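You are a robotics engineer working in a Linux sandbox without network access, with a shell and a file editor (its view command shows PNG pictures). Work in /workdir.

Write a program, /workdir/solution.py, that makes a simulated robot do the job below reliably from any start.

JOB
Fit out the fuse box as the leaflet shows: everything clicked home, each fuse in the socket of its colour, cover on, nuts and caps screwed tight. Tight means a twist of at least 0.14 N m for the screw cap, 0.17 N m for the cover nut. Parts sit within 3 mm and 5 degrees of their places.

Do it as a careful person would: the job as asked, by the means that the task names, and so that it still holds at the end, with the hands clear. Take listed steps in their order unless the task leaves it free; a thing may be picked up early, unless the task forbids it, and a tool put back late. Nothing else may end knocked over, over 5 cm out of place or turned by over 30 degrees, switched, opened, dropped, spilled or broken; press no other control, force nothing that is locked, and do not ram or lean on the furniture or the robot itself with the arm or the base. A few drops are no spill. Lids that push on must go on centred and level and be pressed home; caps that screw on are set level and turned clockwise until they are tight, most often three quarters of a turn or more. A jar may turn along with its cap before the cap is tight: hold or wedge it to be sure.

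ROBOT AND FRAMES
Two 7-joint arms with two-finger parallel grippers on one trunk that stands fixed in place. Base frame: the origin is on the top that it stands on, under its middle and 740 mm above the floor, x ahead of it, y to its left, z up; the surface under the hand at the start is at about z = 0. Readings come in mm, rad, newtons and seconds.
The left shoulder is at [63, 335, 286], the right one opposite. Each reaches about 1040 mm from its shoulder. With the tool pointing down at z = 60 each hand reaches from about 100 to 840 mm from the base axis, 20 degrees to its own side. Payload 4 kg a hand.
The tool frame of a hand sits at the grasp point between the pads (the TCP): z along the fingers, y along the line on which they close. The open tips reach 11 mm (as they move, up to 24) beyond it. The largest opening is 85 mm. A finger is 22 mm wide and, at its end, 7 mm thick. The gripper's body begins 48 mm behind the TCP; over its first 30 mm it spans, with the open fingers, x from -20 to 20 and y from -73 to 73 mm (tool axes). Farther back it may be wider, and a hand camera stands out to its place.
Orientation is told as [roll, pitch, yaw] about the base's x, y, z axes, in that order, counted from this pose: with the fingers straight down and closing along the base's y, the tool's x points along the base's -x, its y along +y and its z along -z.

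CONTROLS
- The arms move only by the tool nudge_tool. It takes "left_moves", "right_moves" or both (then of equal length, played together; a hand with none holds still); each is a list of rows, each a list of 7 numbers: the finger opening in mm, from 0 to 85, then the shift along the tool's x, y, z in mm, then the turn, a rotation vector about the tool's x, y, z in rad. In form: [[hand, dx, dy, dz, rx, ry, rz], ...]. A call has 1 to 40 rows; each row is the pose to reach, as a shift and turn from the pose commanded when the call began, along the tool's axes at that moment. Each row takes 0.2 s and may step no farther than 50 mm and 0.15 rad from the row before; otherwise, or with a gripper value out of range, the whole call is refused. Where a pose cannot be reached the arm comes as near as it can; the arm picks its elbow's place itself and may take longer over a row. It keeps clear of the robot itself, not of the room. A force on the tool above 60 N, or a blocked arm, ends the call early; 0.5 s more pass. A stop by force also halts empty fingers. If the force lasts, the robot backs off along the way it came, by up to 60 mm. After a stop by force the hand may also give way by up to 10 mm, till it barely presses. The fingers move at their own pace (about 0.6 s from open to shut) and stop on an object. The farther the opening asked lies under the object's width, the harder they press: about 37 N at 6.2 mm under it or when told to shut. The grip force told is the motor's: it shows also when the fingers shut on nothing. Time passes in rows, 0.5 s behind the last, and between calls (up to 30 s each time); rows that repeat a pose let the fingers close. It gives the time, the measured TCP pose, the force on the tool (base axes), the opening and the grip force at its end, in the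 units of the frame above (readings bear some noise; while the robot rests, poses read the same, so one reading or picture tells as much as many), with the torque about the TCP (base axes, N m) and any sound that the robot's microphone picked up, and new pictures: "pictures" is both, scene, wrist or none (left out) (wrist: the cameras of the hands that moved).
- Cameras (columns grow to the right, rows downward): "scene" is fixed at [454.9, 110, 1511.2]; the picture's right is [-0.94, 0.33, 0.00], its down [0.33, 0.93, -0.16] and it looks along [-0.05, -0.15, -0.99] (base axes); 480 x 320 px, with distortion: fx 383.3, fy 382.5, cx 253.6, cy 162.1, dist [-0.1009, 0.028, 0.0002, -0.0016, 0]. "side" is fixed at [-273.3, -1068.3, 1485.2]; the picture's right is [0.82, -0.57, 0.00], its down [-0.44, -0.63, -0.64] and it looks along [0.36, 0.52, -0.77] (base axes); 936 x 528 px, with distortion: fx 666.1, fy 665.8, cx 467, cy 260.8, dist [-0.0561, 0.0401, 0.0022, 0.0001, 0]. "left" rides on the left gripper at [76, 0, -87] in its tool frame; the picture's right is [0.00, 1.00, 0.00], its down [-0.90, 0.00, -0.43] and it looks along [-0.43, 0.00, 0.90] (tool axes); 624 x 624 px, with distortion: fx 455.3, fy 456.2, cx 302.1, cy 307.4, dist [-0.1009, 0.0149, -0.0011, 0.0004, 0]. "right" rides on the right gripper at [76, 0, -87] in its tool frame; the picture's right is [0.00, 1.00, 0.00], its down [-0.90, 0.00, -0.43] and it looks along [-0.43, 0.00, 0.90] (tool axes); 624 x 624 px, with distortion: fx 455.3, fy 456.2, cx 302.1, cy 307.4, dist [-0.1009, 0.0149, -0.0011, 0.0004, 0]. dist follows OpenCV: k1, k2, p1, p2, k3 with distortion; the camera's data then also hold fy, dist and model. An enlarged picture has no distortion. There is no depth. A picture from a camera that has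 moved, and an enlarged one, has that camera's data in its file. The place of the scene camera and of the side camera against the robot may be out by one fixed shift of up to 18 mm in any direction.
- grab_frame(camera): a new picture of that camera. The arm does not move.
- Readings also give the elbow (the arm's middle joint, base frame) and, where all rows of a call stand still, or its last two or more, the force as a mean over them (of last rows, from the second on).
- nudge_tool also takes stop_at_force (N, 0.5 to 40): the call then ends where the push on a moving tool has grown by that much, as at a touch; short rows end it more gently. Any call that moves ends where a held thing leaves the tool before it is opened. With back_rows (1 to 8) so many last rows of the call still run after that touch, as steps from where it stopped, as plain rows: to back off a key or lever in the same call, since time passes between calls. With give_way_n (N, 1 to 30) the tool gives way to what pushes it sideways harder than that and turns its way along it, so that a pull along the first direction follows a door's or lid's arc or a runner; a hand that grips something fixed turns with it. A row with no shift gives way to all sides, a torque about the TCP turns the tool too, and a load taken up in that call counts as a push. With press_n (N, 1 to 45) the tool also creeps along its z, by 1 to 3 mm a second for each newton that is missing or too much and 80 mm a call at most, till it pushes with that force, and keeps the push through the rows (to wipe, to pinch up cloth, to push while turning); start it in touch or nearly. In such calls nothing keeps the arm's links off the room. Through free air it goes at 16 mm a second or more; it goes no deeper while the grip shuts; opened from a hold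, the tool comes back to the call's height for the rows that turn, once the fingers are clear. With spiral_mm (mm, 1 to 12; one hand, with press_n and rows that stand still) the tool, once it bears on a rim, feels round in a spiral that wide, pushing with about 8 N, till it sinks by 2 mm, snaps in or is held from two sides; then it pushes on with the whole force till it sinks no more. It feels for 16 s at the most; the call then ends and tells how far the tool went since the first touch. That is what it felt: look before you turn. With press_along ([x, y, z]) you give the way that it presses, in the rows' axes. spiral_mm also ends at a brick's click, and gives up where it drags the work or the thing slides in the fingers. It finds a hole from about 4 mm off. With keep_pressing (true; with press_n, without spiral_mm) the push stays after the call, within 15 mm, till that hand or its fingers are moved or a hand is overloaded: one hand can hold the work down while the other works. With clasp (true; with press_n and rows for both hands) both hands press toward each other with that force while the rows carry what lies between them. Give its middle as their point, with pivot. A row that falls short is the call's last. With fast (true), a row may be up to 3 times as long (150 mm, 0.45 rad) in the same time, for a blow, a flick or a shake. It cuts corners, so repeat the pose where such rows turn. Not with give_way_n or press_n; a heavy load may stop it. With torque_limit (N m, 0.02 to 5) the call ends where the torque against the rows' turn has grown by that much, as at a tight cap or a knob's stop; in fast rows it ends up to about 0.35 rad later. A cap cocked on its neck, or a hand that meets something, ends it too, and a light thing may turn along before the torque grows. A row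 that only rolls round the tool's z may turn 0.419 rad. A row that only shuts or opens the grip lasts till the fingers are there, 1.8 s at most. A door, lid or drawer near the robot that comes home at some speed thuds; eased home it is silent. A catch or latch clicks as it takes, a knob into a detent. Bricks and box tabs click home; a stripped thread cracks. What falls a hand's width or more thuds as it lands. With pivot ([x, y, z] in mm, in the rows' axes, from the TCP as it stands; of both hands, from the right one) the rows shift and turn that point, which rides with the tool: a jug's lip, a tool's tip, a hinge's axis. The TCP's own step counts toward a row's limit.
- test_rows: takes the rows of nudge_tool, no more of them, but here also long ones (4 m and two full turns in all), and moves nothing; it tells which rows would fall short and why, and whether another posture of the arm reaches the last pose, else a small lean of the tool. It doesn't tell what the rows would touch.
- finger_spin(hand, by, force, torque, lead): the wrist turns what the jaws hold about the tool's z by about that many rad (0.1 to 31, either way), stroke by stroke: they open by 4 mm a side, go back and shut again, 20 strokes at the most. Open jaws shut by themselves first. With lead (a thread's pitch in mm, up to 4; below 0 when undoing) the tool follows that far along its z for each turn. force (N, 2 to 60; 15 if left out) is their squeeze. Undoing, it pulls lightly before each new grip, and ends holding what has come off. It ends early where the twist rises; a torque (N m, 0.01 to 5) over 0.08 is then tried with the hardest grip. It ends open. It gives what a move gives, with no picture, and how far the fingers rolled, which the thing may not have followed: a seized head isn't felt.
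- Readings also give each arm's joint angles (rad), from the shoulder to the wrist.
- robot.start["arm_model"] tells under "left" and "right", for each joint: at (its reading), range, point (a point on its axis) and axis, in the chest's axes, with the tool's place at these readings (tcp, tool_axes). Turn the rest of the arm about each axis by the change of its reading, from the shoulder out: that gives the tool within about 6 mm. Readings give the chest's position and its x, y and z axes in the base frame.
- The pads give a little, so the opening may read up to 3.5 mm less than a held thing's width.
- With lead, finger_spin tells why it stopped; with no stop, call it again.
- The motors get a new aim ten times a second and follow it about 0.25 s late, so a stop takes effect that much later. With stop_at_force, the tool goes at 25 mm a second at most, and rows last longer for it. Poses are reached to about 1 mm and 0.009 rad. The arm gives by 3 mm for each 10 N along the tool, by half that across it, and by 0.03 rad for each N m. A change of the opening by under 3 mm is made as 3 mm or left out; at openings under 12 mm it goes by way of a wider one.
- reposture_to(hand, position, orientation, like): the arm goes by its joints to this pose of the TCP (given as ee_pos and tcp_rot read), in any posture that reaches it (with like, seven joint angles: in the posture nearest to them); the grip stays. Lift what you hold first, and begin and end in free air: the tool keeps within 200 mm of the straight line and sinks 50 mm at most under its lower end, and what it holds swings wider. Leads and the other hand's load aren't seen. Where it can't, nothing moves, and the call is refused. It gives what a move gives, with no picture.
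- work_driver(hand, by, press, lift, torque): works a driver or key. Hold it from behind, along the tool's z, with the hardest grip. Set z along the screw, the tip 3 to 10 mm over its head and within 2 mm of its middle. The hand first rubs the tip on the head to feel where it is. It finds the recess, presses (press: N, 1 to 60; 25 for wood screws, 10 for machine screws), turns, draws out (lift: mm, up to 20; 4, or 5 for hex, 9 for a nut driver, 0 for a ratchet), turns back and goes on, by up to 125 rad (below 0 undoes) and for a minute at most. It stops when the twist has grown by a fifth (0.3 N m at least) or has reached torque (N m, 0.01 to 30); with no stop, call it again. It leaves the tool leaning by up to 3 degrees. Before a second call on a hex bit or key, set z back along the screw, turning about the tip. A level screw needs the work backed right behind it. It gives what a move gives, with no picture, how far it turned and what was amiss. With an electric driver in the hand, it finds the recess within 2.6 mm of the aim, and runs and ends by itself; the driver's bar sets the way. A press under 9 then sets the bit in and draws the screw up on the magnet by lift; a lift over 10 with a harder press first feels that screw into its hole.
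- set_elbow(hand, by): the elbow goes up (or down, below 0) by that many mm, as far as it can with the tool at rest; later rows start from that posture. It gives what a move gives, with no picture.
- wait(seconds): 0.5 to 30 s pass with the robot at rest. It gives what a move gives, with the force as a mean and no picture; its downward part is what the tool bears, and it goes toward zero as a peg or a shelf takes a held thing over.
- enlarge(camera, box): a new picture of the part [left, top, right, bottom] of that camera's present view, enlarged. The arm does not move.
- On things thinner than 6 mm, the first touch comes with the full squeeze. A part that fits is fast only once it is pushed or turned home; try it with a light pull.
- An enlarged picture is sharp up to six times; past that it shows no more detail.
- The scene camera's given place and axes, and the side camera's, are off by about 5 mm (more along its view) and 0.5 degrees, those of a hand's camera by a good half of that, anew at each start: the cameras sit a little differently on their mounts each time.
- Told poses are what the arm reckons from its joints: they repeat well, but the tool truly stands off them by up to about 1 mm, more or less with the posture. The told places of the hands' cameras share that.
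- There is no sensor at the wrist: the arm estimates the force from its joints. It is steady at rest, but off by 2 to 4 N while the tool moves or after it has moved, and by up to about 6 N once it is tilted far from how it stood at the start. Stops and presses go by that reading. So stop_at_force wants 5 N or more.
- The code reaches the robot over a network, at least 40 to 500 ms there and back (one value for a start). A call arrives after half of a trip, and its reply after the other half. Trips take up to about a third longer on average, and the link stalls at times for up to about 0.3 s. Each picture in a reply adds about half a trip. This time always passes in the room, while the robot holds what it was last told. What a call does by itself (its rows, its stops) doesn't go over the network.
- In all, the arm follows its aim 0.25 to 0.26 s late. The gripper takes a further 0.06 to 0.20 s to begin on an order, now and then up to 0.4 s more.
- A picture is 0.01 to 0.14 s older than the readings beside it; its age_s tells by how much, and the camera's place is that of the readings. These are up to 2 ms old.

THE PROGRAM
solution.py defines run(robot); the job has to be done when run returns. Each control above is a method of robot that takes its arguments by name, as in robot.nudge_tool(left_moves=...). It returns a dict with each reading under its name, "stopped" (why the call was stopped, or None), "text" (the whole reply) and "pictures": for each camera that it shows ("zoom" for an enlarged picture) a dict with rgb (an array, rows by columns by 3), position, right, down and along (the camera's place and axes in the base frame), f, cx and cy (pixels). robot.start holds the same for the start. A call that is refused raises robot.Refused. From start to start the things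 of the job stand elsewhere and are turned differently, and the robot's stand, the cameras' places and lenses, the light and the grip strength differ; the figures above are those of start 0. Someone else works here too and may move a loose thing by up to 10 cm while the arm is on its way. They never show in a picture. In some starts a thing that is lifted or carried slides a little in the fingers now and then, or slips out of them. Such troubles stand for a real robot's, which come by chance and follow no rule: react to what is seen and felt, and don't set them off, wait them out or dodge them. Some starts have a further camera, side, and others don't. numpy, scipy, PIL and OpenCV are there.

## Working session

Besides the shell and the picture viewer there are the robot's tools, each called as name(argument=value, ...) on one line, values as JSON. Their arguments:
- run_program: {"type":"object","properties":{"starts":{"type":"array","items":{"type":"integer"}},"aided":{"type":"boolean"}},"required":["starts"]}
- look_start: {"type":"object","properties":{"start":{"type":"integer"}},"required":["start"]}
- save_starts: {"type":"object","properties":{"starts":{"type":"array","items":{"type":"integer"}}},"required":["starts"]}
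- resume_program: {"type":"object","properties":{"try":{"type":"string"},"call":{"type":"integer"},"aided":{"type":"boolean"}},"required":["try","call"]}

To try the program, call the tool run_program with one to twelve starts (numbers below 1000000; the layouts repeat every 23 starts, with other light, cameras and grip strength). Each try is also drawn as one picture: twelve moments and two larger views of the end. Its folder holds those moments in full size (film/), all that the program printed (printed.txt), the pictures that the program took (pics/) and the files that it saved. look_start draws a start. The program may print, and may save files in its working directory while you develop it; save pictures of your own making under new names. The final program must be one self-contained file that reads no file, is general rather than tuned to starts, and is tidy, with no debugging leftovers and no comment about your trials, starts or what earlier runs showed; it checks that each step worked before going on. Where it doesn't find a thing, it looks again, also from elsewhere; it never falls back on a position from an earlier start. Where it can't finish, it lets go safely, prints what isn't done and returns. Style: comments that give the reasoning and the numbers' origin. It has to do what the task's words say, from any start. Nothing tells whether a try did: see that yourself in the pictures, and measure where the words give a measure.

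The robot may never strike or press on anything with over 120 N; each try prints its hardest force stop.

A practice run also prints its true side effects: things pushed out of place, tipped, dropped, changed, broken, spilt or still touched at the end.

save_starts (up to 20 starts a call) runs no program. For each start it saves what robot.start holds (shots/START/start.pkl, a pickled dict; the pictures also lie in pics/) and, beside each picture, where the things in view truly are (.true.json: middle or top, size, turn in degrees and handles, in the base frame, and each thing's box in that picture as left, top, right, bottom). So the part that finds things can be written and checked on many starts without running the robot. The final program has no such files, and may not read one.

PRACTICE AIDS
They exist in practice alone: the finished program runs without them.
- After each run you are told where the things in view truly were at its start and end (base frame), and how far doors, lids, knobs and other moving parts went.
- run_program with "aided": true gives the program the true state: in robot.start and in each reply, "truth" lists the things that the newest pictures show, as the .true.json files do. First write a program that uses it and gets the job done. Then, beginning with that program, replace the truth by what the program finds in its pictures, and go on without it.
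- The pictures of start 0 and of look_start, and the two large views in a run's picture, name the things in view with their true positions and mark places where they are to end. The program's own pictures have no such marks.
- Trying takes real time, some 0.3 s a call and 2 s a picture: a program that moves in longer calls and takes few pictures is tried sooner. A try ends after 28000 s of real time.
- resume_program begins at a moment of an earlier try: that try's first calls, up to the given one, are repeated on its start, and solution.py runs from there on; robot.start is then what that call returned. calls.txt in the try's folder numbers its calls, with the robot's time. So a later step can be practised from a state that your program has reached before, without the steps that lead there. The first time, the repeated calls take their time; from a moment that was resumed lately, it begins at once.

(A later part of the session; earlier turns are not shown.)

View /workdir/tmp/m.png

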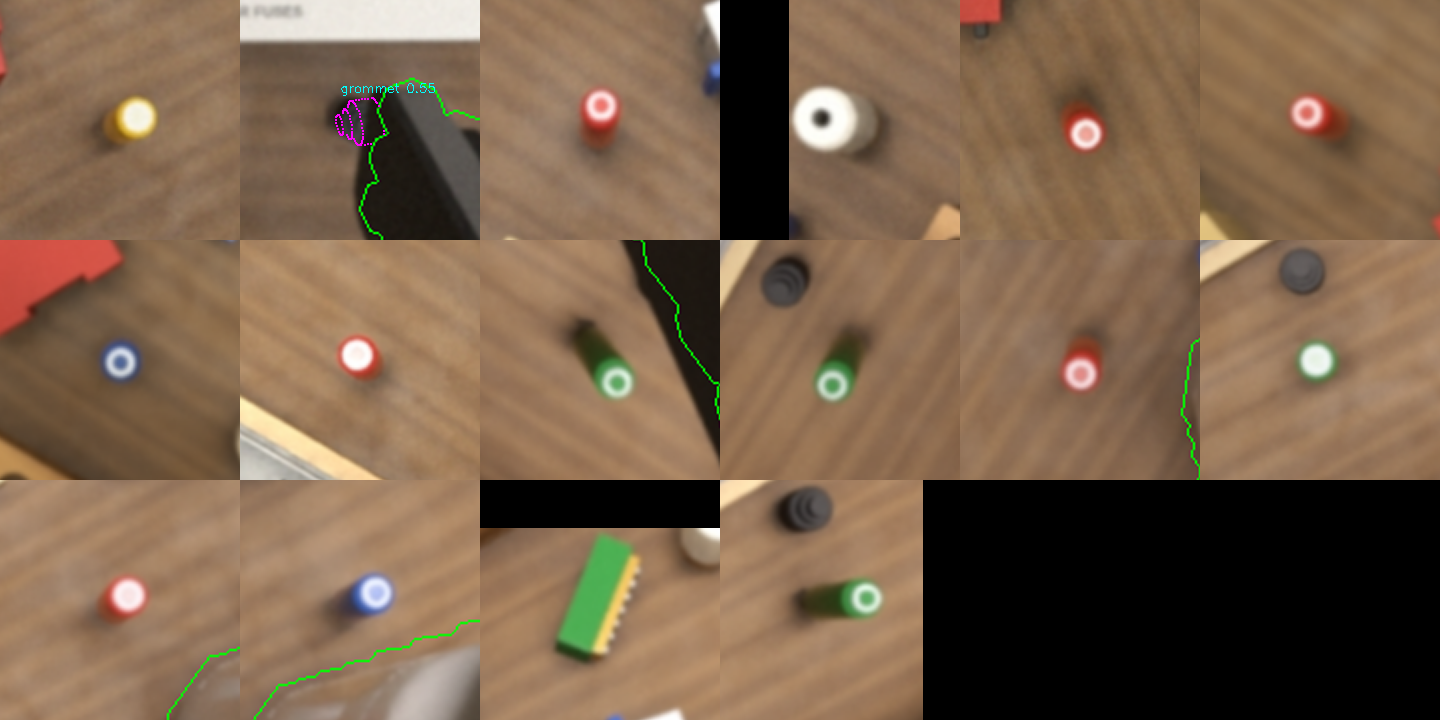

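```bash
cd /workdir; wc -l src/*.py tmp/dev.py; cat tmp/build.sh; cat src/a_head.py src/b_shapes.py
```

```text
   88 src/a_head.py
  201 src/b_shapes.py
  158 src/c_hand.py
  349 src/d_vision.py
  105 src/e_chain.py
   67 src/f_room.py
  139 src/g_arm.py
  260 src/h_plan.py
  404 src/i_job.py
   39 tmp/dev.py
 1810 total
#!/bin/bash
# build.sh [flags]: dev build -> tmp/sol.py
cd /workdir; { cat src/[a-z]_*.py tmp/dev.py; echo "SKIP_SCREWING = SURVEY_ONLY = False"; for f in "$@"; do echo "$f = True"; done; } > tmp/sol.py
"""Fit out the fuse box as its leaflet shows.

The hand cameras survey the bench and find the box and the twenty loose parts by matching
models of them to the pictures.  Each part is then looked at again from close by, stood up
on a free spot if it lies on its side or is out of the right arm's reach, lined up over its
place in a picture that shows both, pressed or screwed home, and checked.

Units are mm, rad, N and s.  Poses are 4 x 4 matrices in the robot's base frame.
"""
import heapq
import itertools

import cv2
import numpy as np
from scipy.optimize import least_squares
from scipy.spatial.transform import Rotation

HANDS = ("left", "right")
UP = np.array([0.0, 0.0, 1.0])
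CUBE = np.array(list(itertools.product((-1, 1), repeat=3)))
TOOL_DOWN = np.diag([-1.0, 1.0, -1.0])  # the tool's axes at roll = pitch = yaw = 0


# ------------------------------------------------------------------------------ geometry

def turn(axis, angle):
    """Rotation matrices about coordinate axis 0, 1 or 2; angle may be an array."""
    angle = np.asarray(angle, float)
    i, j = (axis + 1) % 3, (axis + 2) % 3
    R = np.zeros(angle.shape + (3, 3))
    R[..., axis, axis] = 1
    R[..., i, i] = R[..., j, j] = np.cos(angle)
    R[..., j, i] = np.sin(angle)
    R[..., i, j] = -np.sin(angle)
    return R


def pose(position=(0, 0, 0), R=np.eye(3)):
    """Poses from positions and rotation matrices, either of which may be a stack."""
    position = np.asarray(position, float)
    T = np.zeros(np.broadcast_shapes(position.shape[:-1], R.shape[:-2]) + (4, 4))
    T[..., :3, :3], T[..., :3, 3], T[..., 3, 3] = R, position, 1
    return T


def inverse(T):
    return np.linalg.inv(T)


def placed(T, points):
    """Points of a body's own frame, in the frame in which it has the pose(s) T."""
    points = np.asarray(points, float)
    if points.ndim == 1:
        return T[..., :3, :3] @ points + T[..., :3, 3]
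    return points @ np.swapaxes(T[..., :3, :3], -1, -2) + T[..., None, :3, 3]


def twisted(T, about, shift, rotvec):
    """T turned about a point and then shifted."""
    R = Rotation.from_rotvec(rotvec).as_matrix()
    return pose(about + shift - R @ about, R) @ T


def raised(T, height):
    return pose(np.multiply.outer(height, UP)) @ T


def angle_between(A, B):
    return Rotation.from_matrix(A[:3, :3].T @ B[:3, :3]).magnitude()


def length(v):
    return np.linalg.norm(v, axis=-1)


def unit(v):
    return v / length(v)[..., None]


def ramp(x, low, high):
    """0 below low, 1 above high, linear between."""
    return np.clip((x - low) / (high - low), 0, 1)


def circle(count):
    return np.arange(count) * 2 * np.pi / count


# -------------------------------------------------------------------------------- shapes

# Colour classes.  YELLOW includes tan, and BRASS is yellow or glares; a HOLE in the cover is
# anything but white.
RED, GREEN, BLUE, YELLOW, WHITE, BLACK, BRASS, HOLE, ANY = range(9)
FILM = 0.1  # thickness given to labels and hole mouths, so that they count as solids


def span(size):
    """A (low, high) pair as it is, or a half width as the pair about zero."""
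    return (-size, size) if np.isscalar(size) else size


def block(x, y, z, colour=ANY, at=(0, 0)):
    low, high = np.array([span(x), span(y), z], float).T
    return (low + high) / 2 + [*at, 0], (high - low) / 2, False, colour


def drum(radius, z, colour=ANY, at=(0, 0)):
    middle, half, _, _ = block(radius, radius, z, colour, at)
    return middle, half, True, colour


def film(z):
    return z, z + FILM


class Body:
    """A body made of upright blocks and drums."""

    def __init__(self, solids):
        self.middle, self.half, self.is_drum, self.colour = map(np.array, zip(*solids))
        self.low, self.high = (self.middle - self.half).min(0), (self.middle + self.half).max(0)
        self.centre = (self.low + self.high) / 2
        self.radius = length(self.high - self.low) / 2

    def distances(self, points):
        """Signed distance of each point from each solid, negative inside."""
        d = np.abs(points[..., None, :] - self.middle)
        radial = np.hypot(d[..., 0], d[..., 1]) - self.half[:, 0]
        d = d - self.half
        dx = np.where(self.is_drum, radial, d[..., 0])
        dy = np.where(self.is_drum, -1e6, d[..., 1])
        outside = np.sqrt(sum(np.maximum(v, 0) ** 2 for v in (dx, dy, d[..., 2])))
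        return outside + np.minimum(np.maximum(np.maximum(dx, dy), d[..., 2]), 0)

    def distance(self, points):
        return self.distances(points).min(-1)

    def corners(self):
        """For each solid, points whose convex hull it is."""
        can = np.vstack([turn(2, circle(12))[:, :, 0] + z * UP for z in (-1, 1)])
        return [m + h * (can if d else CUBE) for m, h, d in zip(self.middle, self.half, self.is_drum)]


class Shape(Body):
    """A body with samples of its faces and edges, to be matched to pictures."""

    def __init__(self, solids):
        super().__init__(solids)
        self._sample_faces(self.radius / 6)  # a few hundred samples whatever the size
        self._sample_edges(min(self.radius / 12, 7))

    def _sample_faces(self, pitch):
        def cells(half):
            count = int(np.ceil(2 * half / pitch))
            return ((np.arange(count) + 0.5) * 2 / count - 1) * half

        rows = []  # position, normal, area, colour
        for middle, half, is_drum, colour in zip(self.middle, self.half, self.is_drum, self.colour):
            for axis, side in itertools.product([2] if is_drum else range(3), (-1, 1)):
                e = np.roll(np.eye(3), -axis, 0)
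                a, b = e[1:] @ half
                grid = [(u, v) for u in cells(a) for v in cells(b)]
                rows += [[*(middle + side * half * e[0] + u * e[1] + v * e[2]), *(side * e[0]),
                          4 * a * b / len(grid), colour]
                         for u, v in grid if not is_drum or np.hypot(u, v) < a]
            if is_drum:
                heights = cells(half[2])
                rows += [[*(middle + half[0] * n + z * UP), *n,
                          4 * np.pi * half[0] * half[2] / (16 * len(heights)), colour]
                         for n in turn(2, circle(16))[:, :, 0] for z in heights]
        rows = np.array(rows)
        bare = self.distance(rows[:, :3] + rows[:, 3:6] * FILM / 2) > 0
        rows = rows[bare & (rows[:, 6] > pitch * FILM * 2)]
        self.skin, self.normal, self.area = rows[:, :3], rows[:, 3:6], rows[:, 6]
        self.skin_colour = rows[:, 7].astype(int)

    def _sample_edges(self, pitch):
        rows = []  # position, direction
        for middle, half, is_drum in zip(self.middle, self.half, self.is_drum):
            levels = (-1, 1) if half[2] > FILM else (1,)
            if is_drum:
                count = max(12, int(2 * np.pi * half[0] / pitch))
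                rows += [[*(middle + half[0] * R[:, 0] + z * half[2] * UP), *R[:, 1]]
                         for R in turn(2, circle(count)) for z in levels]
                continue
            for axis in range(3):
                e = np.roll(np.eye(3), -axis, 0)
                count = int(2 * half[axis] / pitch)
                for u, v, i in itertools.product((-1, 1), (-1, 1), range(count)):
                    corner = u * e[1] + v * e[2] + ((i + 0.5) * 2 / count - 1) * e[0]
                    if axis == 2 or corner[2] in levels:
                        rows.append([*(middle + half * corner), *e[0]])
        rows = np.array(rows)
        # Where two solids meet there is no edge to be seen.
        self.edges = rows[(self.distances(rows[:, :3]) < FILM / 2).sum(1) == 1]
        self.edge_pitch = pitch

    def outline(self, eye):
        """Edge points and their directions, with the drums' contours as seen from eye."""
        rows = [self.edges]
        tall = self.is_drum & (self.half[:, 2] > 3)
        for middle, half in zip(self.middle[tall], self.half[tall]):
            dx, dy, _ = eye - middle
            graze = np.arccos(min(1, half[0] / np.hypot(dx, dy)))
            heights = np.arange(self.edge_pitch - half[2], half[2] - 1, self.edge_pitch)
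            for n in turn(2, np.arctan2(dy, dx) + np.array([-graze, graze]))[:, :, 0]:
                points = middle + half[0] * n + heights[:, None] * UP
                rows.append(np.c_[points, np.tile(UP, (len(heights), 1))])
        rows = np.vstack(rows)
        return rows[:, :3], rows[:, 3:]


class Thing:
    """A body or shape at a pose."""

    def __init__(self, shape, T):
        self.shape, self.T = shape, T

    @property
    def centre(self):
        return placed(self.T, self.shape.centre)

    def distance(self, points, enough):
        """Distance of points from the thing; exact only where it is less than enough."""
        local = placed(inverse(self.T), points)
        d = length(np.maximum(np.maximum(self.shape.low - local, local - self.shape.high), 0))
        near = d < enough
        if near.any():
            d[near] = self.shape.distance(local[near])
        return d


# All sizes below were measured by fitting these models to close pictures from several sides
# and by touch.  The box's frame has its origin on the bench under the box's middle, x to the
# right and y toward the sockets, as in the leaflet's view from above.
FLOOR = 16.0
RAIL_Y = -50.0
SLOT_PITCH = 38.55
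POCKET_X = 103.0
GROMMET_AT = [(x, 20) for x in (-58, 0, 58)]
SOCKET_AT = [(x, 66) for x in (-87, -29, 29, 87)]
STUD_AT = [(x, 18) for x in (-110, 110)]
LABEL_Y = 38.0  # the sockets' colour labels, on the floor and on the cover

BOX = Shape(
    [block(144.7, 117.7, (0, 11)), block(126.2, 101.2, (11, FLOOR)),
     block(81.5, 17, (FLOOR, 22.8), at=(0, RAIL_Y))]
    + [block(1.2, 101.2, (FLOOR, 25), at=(x, 0)) for x in (-125, 125)]
    + [block(123.8, 1.2, (FLOOR, 25), at=(0, y)) for y in (-100, 100)]
    + [s for x in (-POCKET_X, POCKET_X) for s in (
        block(9.66, 34.6, (FLOOR, 21.3), at=(x, RAIL_Y)),
        block(7.55, 32.5, film(21.3), at=(x, RAIL_Y)))]
    + [s for at in GROMMET_AT for s in (
        drum(12.2, (FLOOR, 21.7), at=at), drum(9.2, film(21.7), at=at))]
    + [s for at in SOCKET_AT for s in (
        block(21.75, 21.75, (FLOOR, 35.3), at=at), drum(18.07, (35.3, 71.7), at=at),
        drum(15.17, film(71.7), at=at), block(11, 4.5, film(FLOOR), at=(at[0], LABEL_Y)))]
    + [s for at in STUD_AT for s in (drum(6, (FLOOR, 65.8), at=at), drum(2.5, (65.8, 78.9), at=at))])

COVER = Shape(
    [block(130.5, 105.5, (0, 51.5), WHITE), block(35, 7, (51.5, 70), WHITE, (0, 10)),
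     block(77.9, 23.5, film(51.5), HOLE, (0, RAIL_Y))]
    + [drum(19.2, film(51.5), HOLE, at) for at in SOCKET_AT]
    + [drum(3.8, film(51.5), HOLE, at) for at in STUD_AT]
    + [block(9, 4, film(51.5), ANY, (x, LABEL_Y)) for x, _ in SOCKET_AT])

GROMMET = Shape([drum(8.8, (0, 5), BLACK), drum(12.5, (5, 17), BLACK),
                 drum(8.5, (17, 21.5), BLACK), drum(5.7, (21.5, 26), BLACK)])
NUT = Shape([drum(8, (0, 2), YELLOW), drum(12.4, (2, 12.6), YELLOW), drum(3.7, film(12.6))])
CAP = Shape([drum(14, (0, 9), YELLOW), drum(17, (9, 31), WHITE), drum(14, (31, 34), WHITE),
             drum(5.3, film(34))])


def fuse_shape(colour):
    return Shape([drum(6, (0, 5)), drum(8, (5, 10), colour), drum(10.4, (10, 45.7), colour),
                  drum(7, (45.7, 49.7)), drum(4.4, film(49.7), colour)])


def bar_shape(colour):
    screws = [drum(3, film(26), at=(0, y)) for y in range(-24, 25, 8)]
    return Shape([block(7, 32, (0, 20), colour), block(4.5, 29, (20, 26), BRASS), *screws])


def module_shape(colour, control):
    """A rail module; its lever, knob or grille marks the front, toward -y."""
    return Shape([block(18, (-41, -18.2), (0, 4.5), colour), block(18, (18.2, 41), (0, 4.5), colour),
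                  block(18, 41, (4.5, 45), colour), block(18, 22.5, (45, 67), colour), control])
```

```bash
cd /workdir; cat src/c_hand.py src/d_vision.py
```

```text
# ------------------------------------------------------------------- the hand and its grips

PAD_HALF_WIDTH = 11.0
WIDEST = 85.0


def tip_reach(opening):
    """How far the fingertips stand beyond the TCP.  They swing on 57 mm links, which gives
    the stated 11 mm when wide open and 24 mm at most."""
    return np.sqrt(57.15 ** 2 - (opening / 2 - 6) ** 2) - 32.98


def hand_balls(opening, padding=0):
    """The gripper and its camera as balls (x, y, z, radius) in the tool's frame, measured
    from pictures that one hand took of the other.  padding swells all but the fingers."""
    y, tip = opening / 2, tip_reach(opening)
    knuckle, crank = np.array([y + 25.5, tip - 51]), np.array([61, -86 + 1.2 * (tip - 11)])
    finger = ([(x, y + 3.5, tip - 3.5, 3.5) for x in (-8, 0, 8)]
              + [(x, y + 6.5, tip - back, 6.5) for x in (-5.5, 5.5) for back in (12, 22, 32)]
              + [(x, y + 8, tip - 44, 7) for x in (-12.5, 12.5)]
              + [(x, *knuckle, 6.5) for x in (-7.5, 0, 7.5)]
              + [(x, *(knuckle + share * (crank - knuckle)), 9) for x in (-6, 6) for share in (0.35, 0.7)]
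              + [(0, y + 16, tip - 49, 9), (0, 52, -76, 17), (0, 22, -68, 21), (0, 20, -95, 25), (57, 26, -150, 22)])
    mirrored = [(x, -y, z, r) for x, y, z, r in finger]
    body = [(-38, 0, -100, 20), (48, 0, -102, 18), (80, 0, -98, 21), (57, 0, -150, 22)]
    wrist = [(0, 0, z, 41) for z in range(-125, -280, -35)]
    balls = np.array(finger + mirrored + body + wrist, float)
    balls[balls[:, 3] > 15, 3] += padding
    return balls


class Grip:
    """A way to hold a part: the tool's pose in the part's frame, and the opening there."""

    def __init__(self, T, width, fits):
        self.T, self.width = T, width
        self.fits = fits  # whether the part can be put into the box in this grip


def grips_across(shape, axis, faces, fit_tips=None):
    """Grips that close along one of the part's axes on two faces of a block, in steps of 15
    degrees round that axis.

    The pads go as deep as they can while their corners stay 1.5 mm inside the block: then the
    part can lie on any of its sides with the fingers clear of the bench.  Straight from above,
    with the tips at the height fit_tips, is the grip in which it goes into the box.
    """
    middle, half, _, _ = faces
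    closing, width, grips = np.eye(3)[axis], 2 * half[axis], []
    for along in np.round(turn(axis, circle(24))[:, :, (axis + 1) % 3], 9):
        tips = middle + np.sign(along) * (half - PAD_HALF_WIDTH * np.abs(np.cross(closing, along)) - 1.5)
        fits = along[2] == -1 and fit_tips is not None
        if fits:
            tips[2] = fit_tips
        # More than 46 mm behind the tips the fingers' links close in on the part.
        tips -= along * max(0, ((tips - shape.skin) @ along).max() - 46)
        for y in (closing, -closing):
            T = pose(tips - tip_reach(width) * along, np.c_[np.cross(y, along), y, along])
            balls = hand_balls(width + 1)
            if (shape.distance(placed(T, balls[:, :3])) > balls[:, 3]).all():
                grips.append(Grip(T, width, fits))
    return grips


UPRIGHT, UPSIDE_DOWN = np.eye(3), turn(1, np.pi)
ON_SIDES = [turn(1, np.pi / 2), turn(1, -np.pi / 2)]
ON_ENDS = [turn(0, np.pi / 2), turn(0, -np.pi / 2)]


class Kind:
    """A kind of loose part.

    rests: the ways in which it can lie on the bench.
    symmetry: how many turns about its axis leave it the same (24 stands for round).
    The heights of its foot in the box are: hover, clear of all that it could meet if off
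    centre; entered, under which it has surely found its hole; and seat, when it is home.
    push is the force that takes it there, unless it has a thread with a pitch and a torque.
    """

    def __init__(self, name, count, shape, colour, rests, symmetry, grips,
                 hover, entered, seat, push, pitch=0, torque=0):
        self.name, self.count, self.shape, self.colour = name, count, shape, colour
        self.symmetry, self.is_round, self.grips = symmetry, symmetry > 2, grips
        self.hover, self.entered, self.seat = hover, entered, seat
        self.push, self.pitch, self.torque = push, pitch, torque
        # Each rest as a pose with the middle over the origin and the lowest point on the bench.
        corners = np.vstack(shape.corners())
        self.rests = [pose([*-(R @ shape.centre)[:2], -(corners @ R[2]).min()], R) for R in rests]
        outer = shape.edges[::len(shape.edges) // 60 + 1, :3]
        self.balls = np.c_[outer, np.full(len(outer), shape.radius / 20)]  # for keeping it clear

    def __str__(self):
        return self.name

    def equivalents(self, T):
        """The poses in which it looks as it does in the pose T."""
        return T @ pose(R=turn(2, circle(self.symmetry)))


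def round_kind(name, count, shape, colour, width, floor, fit_tips, **home):
    grips = grips_across(shape, 1, block(width / 2, width / 2, (floor, shape.high[2])), fit_tips)
    # Every other grip is the one before it with the part turned half round.
    return Kind(name, count, shape, colour, [UPRIGHT, ON_SIDES[0], UPSIDE_DOWN], 24, grips[::2], **home)


def bar_kind(name, colour):
    shape = bar_shape(colour)
    # The pocket's wall comes up to 5 mm of the bar's height; the tips stay 3 mm over it.
    grips = (grips_across(shape, 0, block(7, 20, (0, 20)), fit_tips=8)
             + grips_across(shape, 1, block(7, 32, (0, 20))) + grips_across(shape, 2, block(7, 20, (0, 26))))
    return Kind(name, 1, shape, colour, [UPRIGHT, ON_SIDES[0], ON_ENDS[0], UPSIDE_DOWN], 2, grips,
                hover=34, entered=19.3, seat=FLOOR + 0.6, push=32)


def module_kind(name, colour, control):
    shape = module_shape(colour, control)
    # Between its neighbours a module can only be held by its nose, just over the shoulders.
    # The other grips, by its sides or by a shoulder, also keep off the lever.
    grips = (grips_across(shape, 1, block(18, 22.5, (45, 67)), fit_tips=47)
             + grips_across(shape, 0, block(18, 18, (12, 50)))
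             + [grip for y in (-36, 36) for grip in grips_across(shape, 2, block(18, 10, (0, 45), at=(0, y)))])
    return Kind(name, 1, shape, colour, [UPRIGHT, *ON_SIDES, *ON_ENDS, UPSIDE_DOWN], 1, grips,
                hover=102, entered=22, seat=19, push=28)


def lever(colour):
    return block(15, 3.5, (67, 76), colour, (0, -10.5))


GROMMET_KIND = round_kind("grommet", 3, GROMMET, BLACK, 25, 0, 9,
                          hover=32, entered=19.5, seat=FLOOR + 0.6, push=32)
NEUTRAL_BAR, EARTH_BAR = bar_kind("neutral bar", BLUE), bar_kind("earth bar", GREEN)
MODULES = [  # from left to right, as in the leaflet
    module_kind("main switch", RED, lever(BLACK)),
    module_kind("earth-leakage breaker", WHITE, lever(BLUE)),
    module_kind("timer", BLACK, drum(7.5, (67, 73), WHITE, (0, -8))),
    module_kind("bell transformer", YELLOW, block(13, 8, film(67), ANY, (0, -11)))]
FUSES = {colour: round_kind(name + " fuse", 1, fuse_shape(colour), colour, 21, 14, 35.5,
                            hover=82, entered=40.5, seat=38, push=8)
         for colour, name in ((GREEN, "green"), (RED, "red"), (BLUE, "blue"), (YELLOW, "yellow"))}
COVER_KIND = Kind("cover", 1, COVER, WHITE, [UPRIGHT], 1,
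                  grips_across(COVER, 1, block(15, 7, (52, 70), at=(0, 10)), fit_tips=54),
                  hover=104, entered=19, seat=16.8, push=15)
NUT_KIND = round_kind("nut", 2, NUT, YELLOW, 24.7, 0, 3.5,
                      hover=89, entered=76.8, seat=68.6, push=6, pitch=1.25, torque=0.25)
CAP_KIND = round_kind("cap", 4, CAP, WHITE, 34, 0, 14,
                      hover=98, entered=73, seat=62, push=6, pitch=3, torque=0.21)
KINDS = [GROMMET_KIND, EARTH_BAR, NEUTRAL_BAR, *MODULES, *FUSES.values(), COVER_KIND, NUT_KIND, CAP_KIND]


class Part(Thing):
    def __init__(self, kind, T, quality=0.0):
        super().__init__(kind.shape, T)
        self.kind, self.quality = kind, quality
        self.installed = False
        self.doubted = False  # if it isn't at T any more, or may not be


# -------------------------------------------------------------------------------- vision

class Camera:
    """What has been learnt about one hand's camera."""

    def __init__(self):
        self.mount = np.eye(4)  # its true pose relative to the told one
        self.wood_tints = []

    def colours(self, rgb):
        """For each colour class, how well each pixel fits it (0 to 1), and the same for wood.

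        Exposure and colour cast vary, so the bench's wood is the reference.  In log ratios,
        red = log R/G and blue = log B/G, wood lies at (0.25, -0.31) from a neutral grey; the
        limits are set between the spreads of the parts' faces in pictures of all lightings.
        """
        r, g, b = np.moveaxis(np.log(cv2.GaussianBlur(rgb.astype(np.float32), (0, 0), 0.8) + 3), 2, 0)
        red, blue = r - g, b - g
        woody = (red > 0.17) & (red < 0.45) & (np.abs(red + blue + 0.07) < 0.12) & (g > 3.4)
        if woody.mean() > 0.15 or not self.wood_tints:
            self.wood_tints.append([np.median(red[woody]), np.median(blue[woody])])
        tint = np.median(self.wood_tints, 0).astype(np.float32)
        red, blue = red - tint[0] + 0.25, blue - tint[1] - 0.31
        warmth, yellowness = red - blue, -red - blue
        wood = (np.abs(warmth - 0.56) < 0.2) & (np.abs(yellowness - 0.06) < 0.09) & (g > 3.2)
        light = g - np.median(g[wood] if wood.mean() > 0.02 else g - 0.6)

        maps = np.full((ANY + 1,) + g.shape, 0.5, np.float32)
        maps[RED] = ramp(red, 0.36, 0.5) * ramp(-yellowness, 0.12, 0.3)
        # Green blurred into wood is a dark olive; bright pixels of that hue are glaring brass.
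        olive = ramp(yellowness, 0.11, 0.19) * ramp(-red, -0.12, -0.02) * ramp(-light, -0.3, -0.1)
        maps[GREEN] = np.maximum(ramp(-red, 0.08, 0.2) * ramp(-blue, -0.02, 0.12), olive)
        maps[BLUE] = ramp(blue, 0.06, 0.18)
        maps[YELLOW] = ramp(yellowness, 0.11, 0.19) * ramp(red, -0.16, -0.06)
        plain = 1 - maps[:WHITE].max(0)
        grey = plain * ramp(-warmth, -0.4, -0.25)
        # A white part's shaded sides are grey: they count neither for it nor against it.
        maps[WHITE] = grey * (0.5 + 0.5 * ramp(light, 0.05, 0.4))
        maps[BLACK] = np.maximum(grey * ramp(-light, -0.45, -0.15), plain * ramp(-light, 0.7, 1.1))
        maps[BRASS] = np.maximum(maps[YELLOW], plain * ramp(light, 0.5, 0.75))
        maps[HOLE] = 1 - maps[WHITE]
        return maps, wood


def camera_pose(picture):
    axes = np.c_[picture["right"], picture["down"], picture["along"]]
    return pose(picture["position"], Rotation.from_matrix(axes).as_matrix())


class View:
    """One picture, undistorted.  in_front are the robot's own balls at that moment."""

    def __init__(self, picture, camera, in_front):
        self.focal = np.array([picture["f"], picture["fy"]])
        self.middle = np.array([picture["cx"], picture["cy"]])
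        K = np.array([[self.focal[0], 0, self.middle[0]], [0, self.focal[1], self.middle[1]], [0, 0, 1]])
        rgb = cv2.undistort(picture["rgb"], K, np.array(picture["dist"]))
        self.size = np.array(rgb.shape[1::-1])
        self.smooth = cv2.GaussianBlur(rgb.astype(np.float32), (0, 0), 0.7)
        self.maps, self.wood = camera.colours(rgb)
        self.told = camera_pose(picture)
        self.camera, self.in_front = camera, in_front
        self.blocked = np.zeros(rgb.shape[:2], np.uint8)
        sphere = unit(np.array([p for p in itertools.product((-1, 0, 1), repeat=3) if any(p)]))
        for ball in in_front:
            self.paint(self.blocked, ball[:3] + (ball[3] * 1.05 + 0.5) * sphere)

    @property
    def T(self):
        return self.told @ self.camera.mount

    @property
    def eye(self):
        return self.T[:3, 3]

    def depth(self, points):
        return (points - self.eye) @ self.T[:3, 2]

    def project(self, points):
        T = self.T
        local = (points - T[:3, 3]) @ T[:3, :3]
        return local[..., :2] / np.maximum(local[..., 2:], 1) * self.focal + self.middle

    def on_level(self, pixels, height):
        """Where the rays through pixels come down to a height."""
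        xy = (np.asarray(pixels, float) - self.middle) / self.focal
        rays = np.concatenate([xy, np.ones(xy.shape[:-1] + (1,))], -1) @ self.T[:3, :3].T
        return self.eye + rays * (height - self.eye[2]) / np.minimum(rays[..., 2:], -1e-3)

    def lookup(self, pixels):
        """Array indices of pixels, and whether they lie in the picture."""
        inside = ((pixels > 2) & (pixels < self.size - 3)).all(-1)
        ij = np.clip(pixels + 0.5, 0, self.size - 1).astype(int)
        return (ij[..., 1], ij[..., 0]), inside

    def open_to(self, points):
        """Whether points are in the picture and not behind the robot."""
        index, inside = self.lookup(self.project(points))
        return inside & (self.blocked[index] == 0)

    def paint(self, mask, points):
        """Fill the picture of the convex hull of points."""
        points = points[self.depth(points) > 15]
        if len(points) > 2:
            pixels = np.clip(self.project(points), -5000, 5000).round().astype(np.int32)
            cv2.fillConvexPoly(mask, cv2.convexHull(pixels), 1)

    def outline_mask(self, things):
        """Mask of the pixels that show one of things, and two more all round for the blur."""
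        mask = np.zeros_like(self.blocked)
        for thing in things:
            for corners in thing.shape.corners():
                self.paint(mask, placed(thing.T, corners))
        return cv2.dilate(mask, np.ones((5, 5), np.uint8))

    def taken_by(self, things):
        """Mask of the pixels that show the robot or one of things."""
        return (self.outline_mask(things) | self.blocked) > 0

    def unhidden(self, points, things):
        """Whether the lines of sight to points pass all things, tried at growing steps."""
        steps = np.array([1.5, 3, 5, 8, 12, 17, 23, 30, 39, 50, 63, 80, 100])
        probes = points[:, None] + unit(self.eye - points)[:, None] * steps[:, None]
        seen = self.open_to(points)
        for thing in things:
            seen[seen] = thing.distance(probes[seen], 0.01).min(1, initial=1) > -0.05
        return seen

    def edges_across(self, pixels, normals, reach):
        """The contrast along normals at half-pixel steps, out to reach on both sides and one
        step more.  It is relative to the brightness there; grain stays under 0.04."""
        line = pixels[:, None] + np.arange(-reach - 1, reach + 1.01, 0.5)[:, None] * normals[:, None]
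        along = normals[:, None, ::-1] * [1, -1]
        profile = np.mean([cv2.remap(self.smooth, (line + o * along).astype(np.float32), None,
                                     cv2.INTER_LINEAR) for o in (-1.5, 0, 1.5)], 0)
        return length(profile[:, 2:] - profile[:, :-2]) / (profile.mean((1, 2)) + 25)[:, None]


ON_BENCH = np.array([20, 20, 0.4, 1e-4, 1e-4, 0.5])  # spreads for fit_edges: shifts, then turns
LEVEL = np.array([10, 10, 3, 0.004, 0.004, 0.05])
LOOSE = np.array([10, 10, 10, 0.3, 0.3, 0.3])


SCATTER = np.vstack([np.zeros(6), np.random.default_rng(0).normal(size=(700, 6))])


def edge_profiles(views, shape, T, reach, others, axes):
    """For the shape's visible edge points: by how many pixels each moves across its edge for
    shifts along and turns about axes, and the pictures' contrast across the edge."""
    centre, rates, contrasts = placed(T, shape.centre), [np.zeros((0, 6))], [np.zeros((0, 4 * reach + 3))]
    for view in views:
        points, directions = shape.outline(placed(inverse(T), view.eye))
        points, directions = placed(T, points), directions @ T[:3, :3].T
        seen = view.unhidden(points, [Thing(shape, T), *others])
        # Edges that crowd together in the picture count once.
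        kept = np.flatnonzero(seen)[np.unique(view.project(points[seen]) // 3, axis=0, return_index=True)[1]]
        points, directions = points[kept], directions[kept]
        if len(points) >= 8:
            pixels = view.project(points)
            normals = unit(view.project(points + 0.1 * directions) - pixels + 1e-9)[:, ::-1] * [1, -1]
            motions = [*axes.T, *(np.cross(a, points - centre) for a in axes.T)]
            rates.append(np.transpose([((view.project(points + 1e-4 * m) - pixels) * normals).sum(1) * 1e4
                                       for m in motions]))
            contrasts.append(view.edges_across(pixels, normals, reach))
    return np.vstack(rates), np.vstack(contrasts)


def best_motion(rates, peaks, reach, spread):
    """The motion within reach that lays the most edge points on peaks of contrast, found by
    trying many at ever finer scales.  Going for the nearest peaks would mix up parallel edges."""
    best, scale = np.zeros(6), np.minimum(spread, 0.5 * reach / (np.sqrt((rates ** 2).mean(0)) + 1e-9))
    for shrink in (1, 0.4, 0.15):
        width = int(shrink * reach / 3) * 2 + 3
        ridges = cv2.GaussianBlur(cv2.dilate(peaks, np.ones((1, width), np.uint8)), (width + 2, 1), 0)
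        tries = best + shrink * scale * SCATTER
        steps = np.clip(2 * (rates @ tries.T + reach) + 0.5, 0, 4 * reach).astype(int)
        scores = np.take_along_axis(ridges, steps, 1).mean(0) - 0.001 * ((tries / spread) ** 2).sum(1)
        best = tries[scores.argmax()]
    return best


def fit_edges(views, shape, T, spread, reach, others=(), axes=np.eye(3)):
    """Move a shape so that its edges lie on those of the pictures, up to reach pixels away.

    spread is how far it may be from T, as standard deviations along and about axes.
    Returns the pose and the share of its visible edges that were found within a pixel.
    """
    moved, support = np.zeros(6), 0.0
    for stage, reach in enumerate((int(reach), 3, 2, 2)):
        rates, contrast = edge_profiles(views, shape, T, reach, others, axes)
        if len(rates) == 0:
            return T, 0.0
        before, here, after = contrast[:, :-2], contrast[:, 1:-1], contrast[:, 2:]
        # Capped, so that a few glaring edges don't outweigh many plain ones.
        peaks = np.where((here >= after) & (here > before), np.minimum(here, 0.2), 0)
        if stage == 0:
            step = best_motion(rates, peaks, reach, spread)
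        else:
            steps = np.arange(-reach, reach + 0.01, 0.5)
            at = np.arange(len(peaks)), (peaks * np.exp(-1.4 * (steps / reach) ** 2)).argmax(1)
            bend = np.minimum(before[at] - 2 * here[at] + after[at], -1e-9)
            offsets, found = steps[at[1]] + 0.25 * (before[at] - after[at]) / bend, peaks[at] > 0.05
            # The edges' errors go together, so all of them count as one reading good to 0.15 px.
            step, weight = np.zeros(6), 1 / (0.15 ** 2 * len(rates))
            for scale in (reach, reach / 2, reach / 3, reach / 4):
                w = weight * found / (1 + ((offsets - rates @ step) / scale) ** 2) ** 2
                step = np.linalg.solve(rates.T * w @ rates + np.diag(spread ** -2.0),
                                       rates.T * w @ offsets - moved / spread ** 2)
            support = np.mean(found & (np.abs(offsets - rates @ step) < 1))
        moved += step
        T = twisted(T, placed(T, shape.centre), axes @ step[:3], axes @ step[3:])
    return T, support


def colour_match(view, shape, T, ignored):
    """For poses T: by how many pixels the shape's colours outweigh other ones where it would
    appear, how many of its pixels can be judged, and how many it covers."""
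    points = placed(T, shape.skin)
    normals = shape.normal @ np.swapaxes(T[..., :3, :3], -1, -2)
    facing = np.maximum((normals * (view.eye - points)).sum(-1), 0)
    area = shape.area * facing * view.focal.prod() / np.maximum(view.depth(points), 20) ** 3
    # The light comes from above: the colours of upright faces are less sure.
    area = area * (0.5 + 0.5 * np.maximum(normals[..., 2], 0)) * (shape.skin_colour != ANY)
    index, inside = view.lookup(view.project(points))
    judged = area * (inside & ~ignored[index])
    fit = 2 * view.maps[(shape.skin_colour, *index)] - 1
    return (judged * fit).sum(-1), judged.sum(-1), area.sum(-1)


def blobs(mask, smallest):
    """The pixels (column, row) of each connected patch of at least the smallest area."""
    count, labels, stats, _ = cv2.connectedComponentsWithStats(mask.astype(np.uint8))
    return [np.argwhere(labels == i)[:, ::-1] for i in range(1, count) if stats[i, 4] >= smallest]


def seeds(view, kind, ignored, wanted):
    """Points over the bench where a patch of its colour suggests a part of this kind."""
    mask = cv2.morphologyEx(((view.maps[kind.colour] > 0.55) & ~ignored).astype(np.uint8),
                            cv2.MORPH_OPEN, np.ones((2, 2), np.uint8))
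    size = np.sort(kind.shape.high - kind.shape.low)
    places = []
    for patch in blobs(mask, 15):
        points = view.on_level(patch, size[0] / 2)
        points = points[wanted(points)]
        if len(points) == 0:
            continue
        area = len(points) * (view.depth(points.mean(0)) / view.focal[0]) ** 2
        if area < 0.15 * size[0] * size[1] or area > 12 * size[1] * size[2]:
            continue
        # A patch too large for one part may be several that touch: try it cell by cell.
        pitch = 1e5 if area < 1.8 * size[1] * size[2] else 0.8 * size[1]
        _, cell, counts = np.unique((points[:, :2] - points[:, :2].min(0)) // pitch, axis=0,
                                    return_inverse=True, return_counts=True)
        places += [points[cell.ravel() == i].mean(0)
                   for i in np.flatnonzero(counts > 0.3 * counts.max())]
    return places


def match_at(view, kind, place, ignored, others, least_seen):
    """The part of this kind that best explains the picture round a point, with the number of
    pixels that it explains; or (None, 0).  least_seen is the share of it that must show."""
    shape, candidates = kind.shape, []
    around = np.array([(x, y, 0) for x in (-1, 0, 1) for y in (-1, 0, 1)])
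    ray = place - view.eye
    for rest in kind.rests:
        spins = not (kind.is_round and abs(rest[2, 2]) > 0.9)
        at = (view.eye + ray * (placed(rest, shape.centre)[2] - view.eye[2]) / ray[2]) * [1, 1, 0]
        # Each half turn is tried by itself, since most parts look much alike from both ends.
        for yaws in np.split(circle(24), 2) if spins else [np.zeros(1)]:
            best_at, stride = at, 0.25 * shape.radius
            for halving in range(5):
                T = pose((best_at + stride * around)[:, None], turn(2, yaws)) @ rest
                scores = colour_match(view, shape, T, ignored)[0]
                i, j = np.unravel_index(scores.argmax(), scores.shape)
                best_at, stride = best_at + stride * around[i], stride * 0.55
                yaws = yaws[j] + np.array([0, -0.17, 0.17] if spins else [0]) * 0.6 ** halving
            # From afar a part on its head looks like one on its foot, which is far more common.
            odds = 1 if rest[2, 2] > -0.9 else 0.8 if length(ray) < 300 else 0.5
            candidates.append((odds * scores[i, j], odds, T[i, j]))
    best, most = None, 0
    for score, odds, T in candidates:
        if score < max(10, 0.6 * max(c[0] for c in candidates)):
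            continue
        reach = np.clip(6 * view.focal[0] / view.depth(T[:3, 3]), 4, 20)  # 6 mm
        T, support = fit_edges([view], shape, T, ON_BENCH, reach, others)
        score, judged, whole = colour_match(view, shape, T, ignored)
        explained = odds * score * support ** 2
        if judged > least_seen * whole and explained > most:
            best, most = Part(kind, T, support * ramp(score / judged, 0.05, 0.45)), explained
    return best, most


def stands_alone(view, part, ignored):
    """Whether there is mostly bare wood round a part, so that it isn't a piece of something
    larger.  What can't be seen counts half."""
    inner = view.outline_mask([part])
    ring = np.argwhere(cv2.dilate(np.pad(inner, 3), np.ones((7, 7), np.uint8)) > np.pad(inner, 3)) - 3
    index, inside = view.lookup(ring[:, ::-1])
    return inside.mean() > 0.9 and np.where(ignored[index], 0.5, ~view.wood[index]).mean() < 0.22


GOOD = 0.5  # true matches come out over 0.6, chance ones under 0.4


def find_parts(view, kinds, known, wanted):
    """Parts of these kinds that lie on the bench in a picture, apart from the known things.
    wanted tells for points whether to search there."""
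    ignored = view.taken_by(known)
    matches = [match_at(view, kind, place, ignored, known, 0.7)
               for kind in kinds for place in seeds(view, kind, ignored, wanted)]
    parts = []
    for part, _ in sorted(matches, key=lambda m: -m[1]):
        if part and part.quality > GOOD and stands_alone(view, part, ignored):
            _, judged, whole = colour_match(view, part.shape, part.T, ignored)
            if judged > 0.6 * whole:  # else a better match has explained these pixels
                parts.append(part)
                ignored = ignored | view.taken_by([part])
    return parts


def find_box(view):
    """The box's pose, by the blue and green floors of its two bar pockets; or None."""
    def pockets(colour):
        return [view.on_level(patch, FLOOR).mean(0) for patch in
                blobs(cv2.dilate(((view.maps[colour] > 0.5) & (view.blocked == 0)).astype(np.uint8),
                                 np.ones((5, 5), np.uint8)), 200)]

    best, most = None, GOOD
    for blue, green in itertools.product(pockets(BLUE), pockets(GREEN)):
        if abs(length(green - blue) - 2 * POCKET_X) < 14:
            R = turn(2, np.arctan2(*(green - blue)[1::-1]))
            T = pose(((green + blue) / 2 - RAIL_Y * R[:, 1]) * [1, 1, 0], R)
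            T, support = fit_edges([view], BOX, T, LEVEL * [1, 1, 2, 1, 1, 1], 12)
            if support > most:
                best, most = T, support
    return best


def read_labels(views, box):
    """The colours of the sockets from left to right, by the labels in front of them."""
    patch = np.array(list(itertools.product(range(-10, 11, 2), (-3, 0, 3), [FLOOR + 0.3])))
    scores = np.zeros((len(SOCKET_AT), ANY + 1))
    for view, (i, (x, _)) in itertools.product(views, enumerate(SOCKET_AT)):
        points = placed(box, patch + [x, LABEL_Y, 0])
        points = points[view.unhidden(points, [Thing(BOX, box)])]
        scores[i] += view.maps[(slice(None), *view.lookup(view.project(points))[0])].sum(1)
    return max(itertools.permutations(FUSES), key=lambda order: scores[range(len(order)), order].sum())
```

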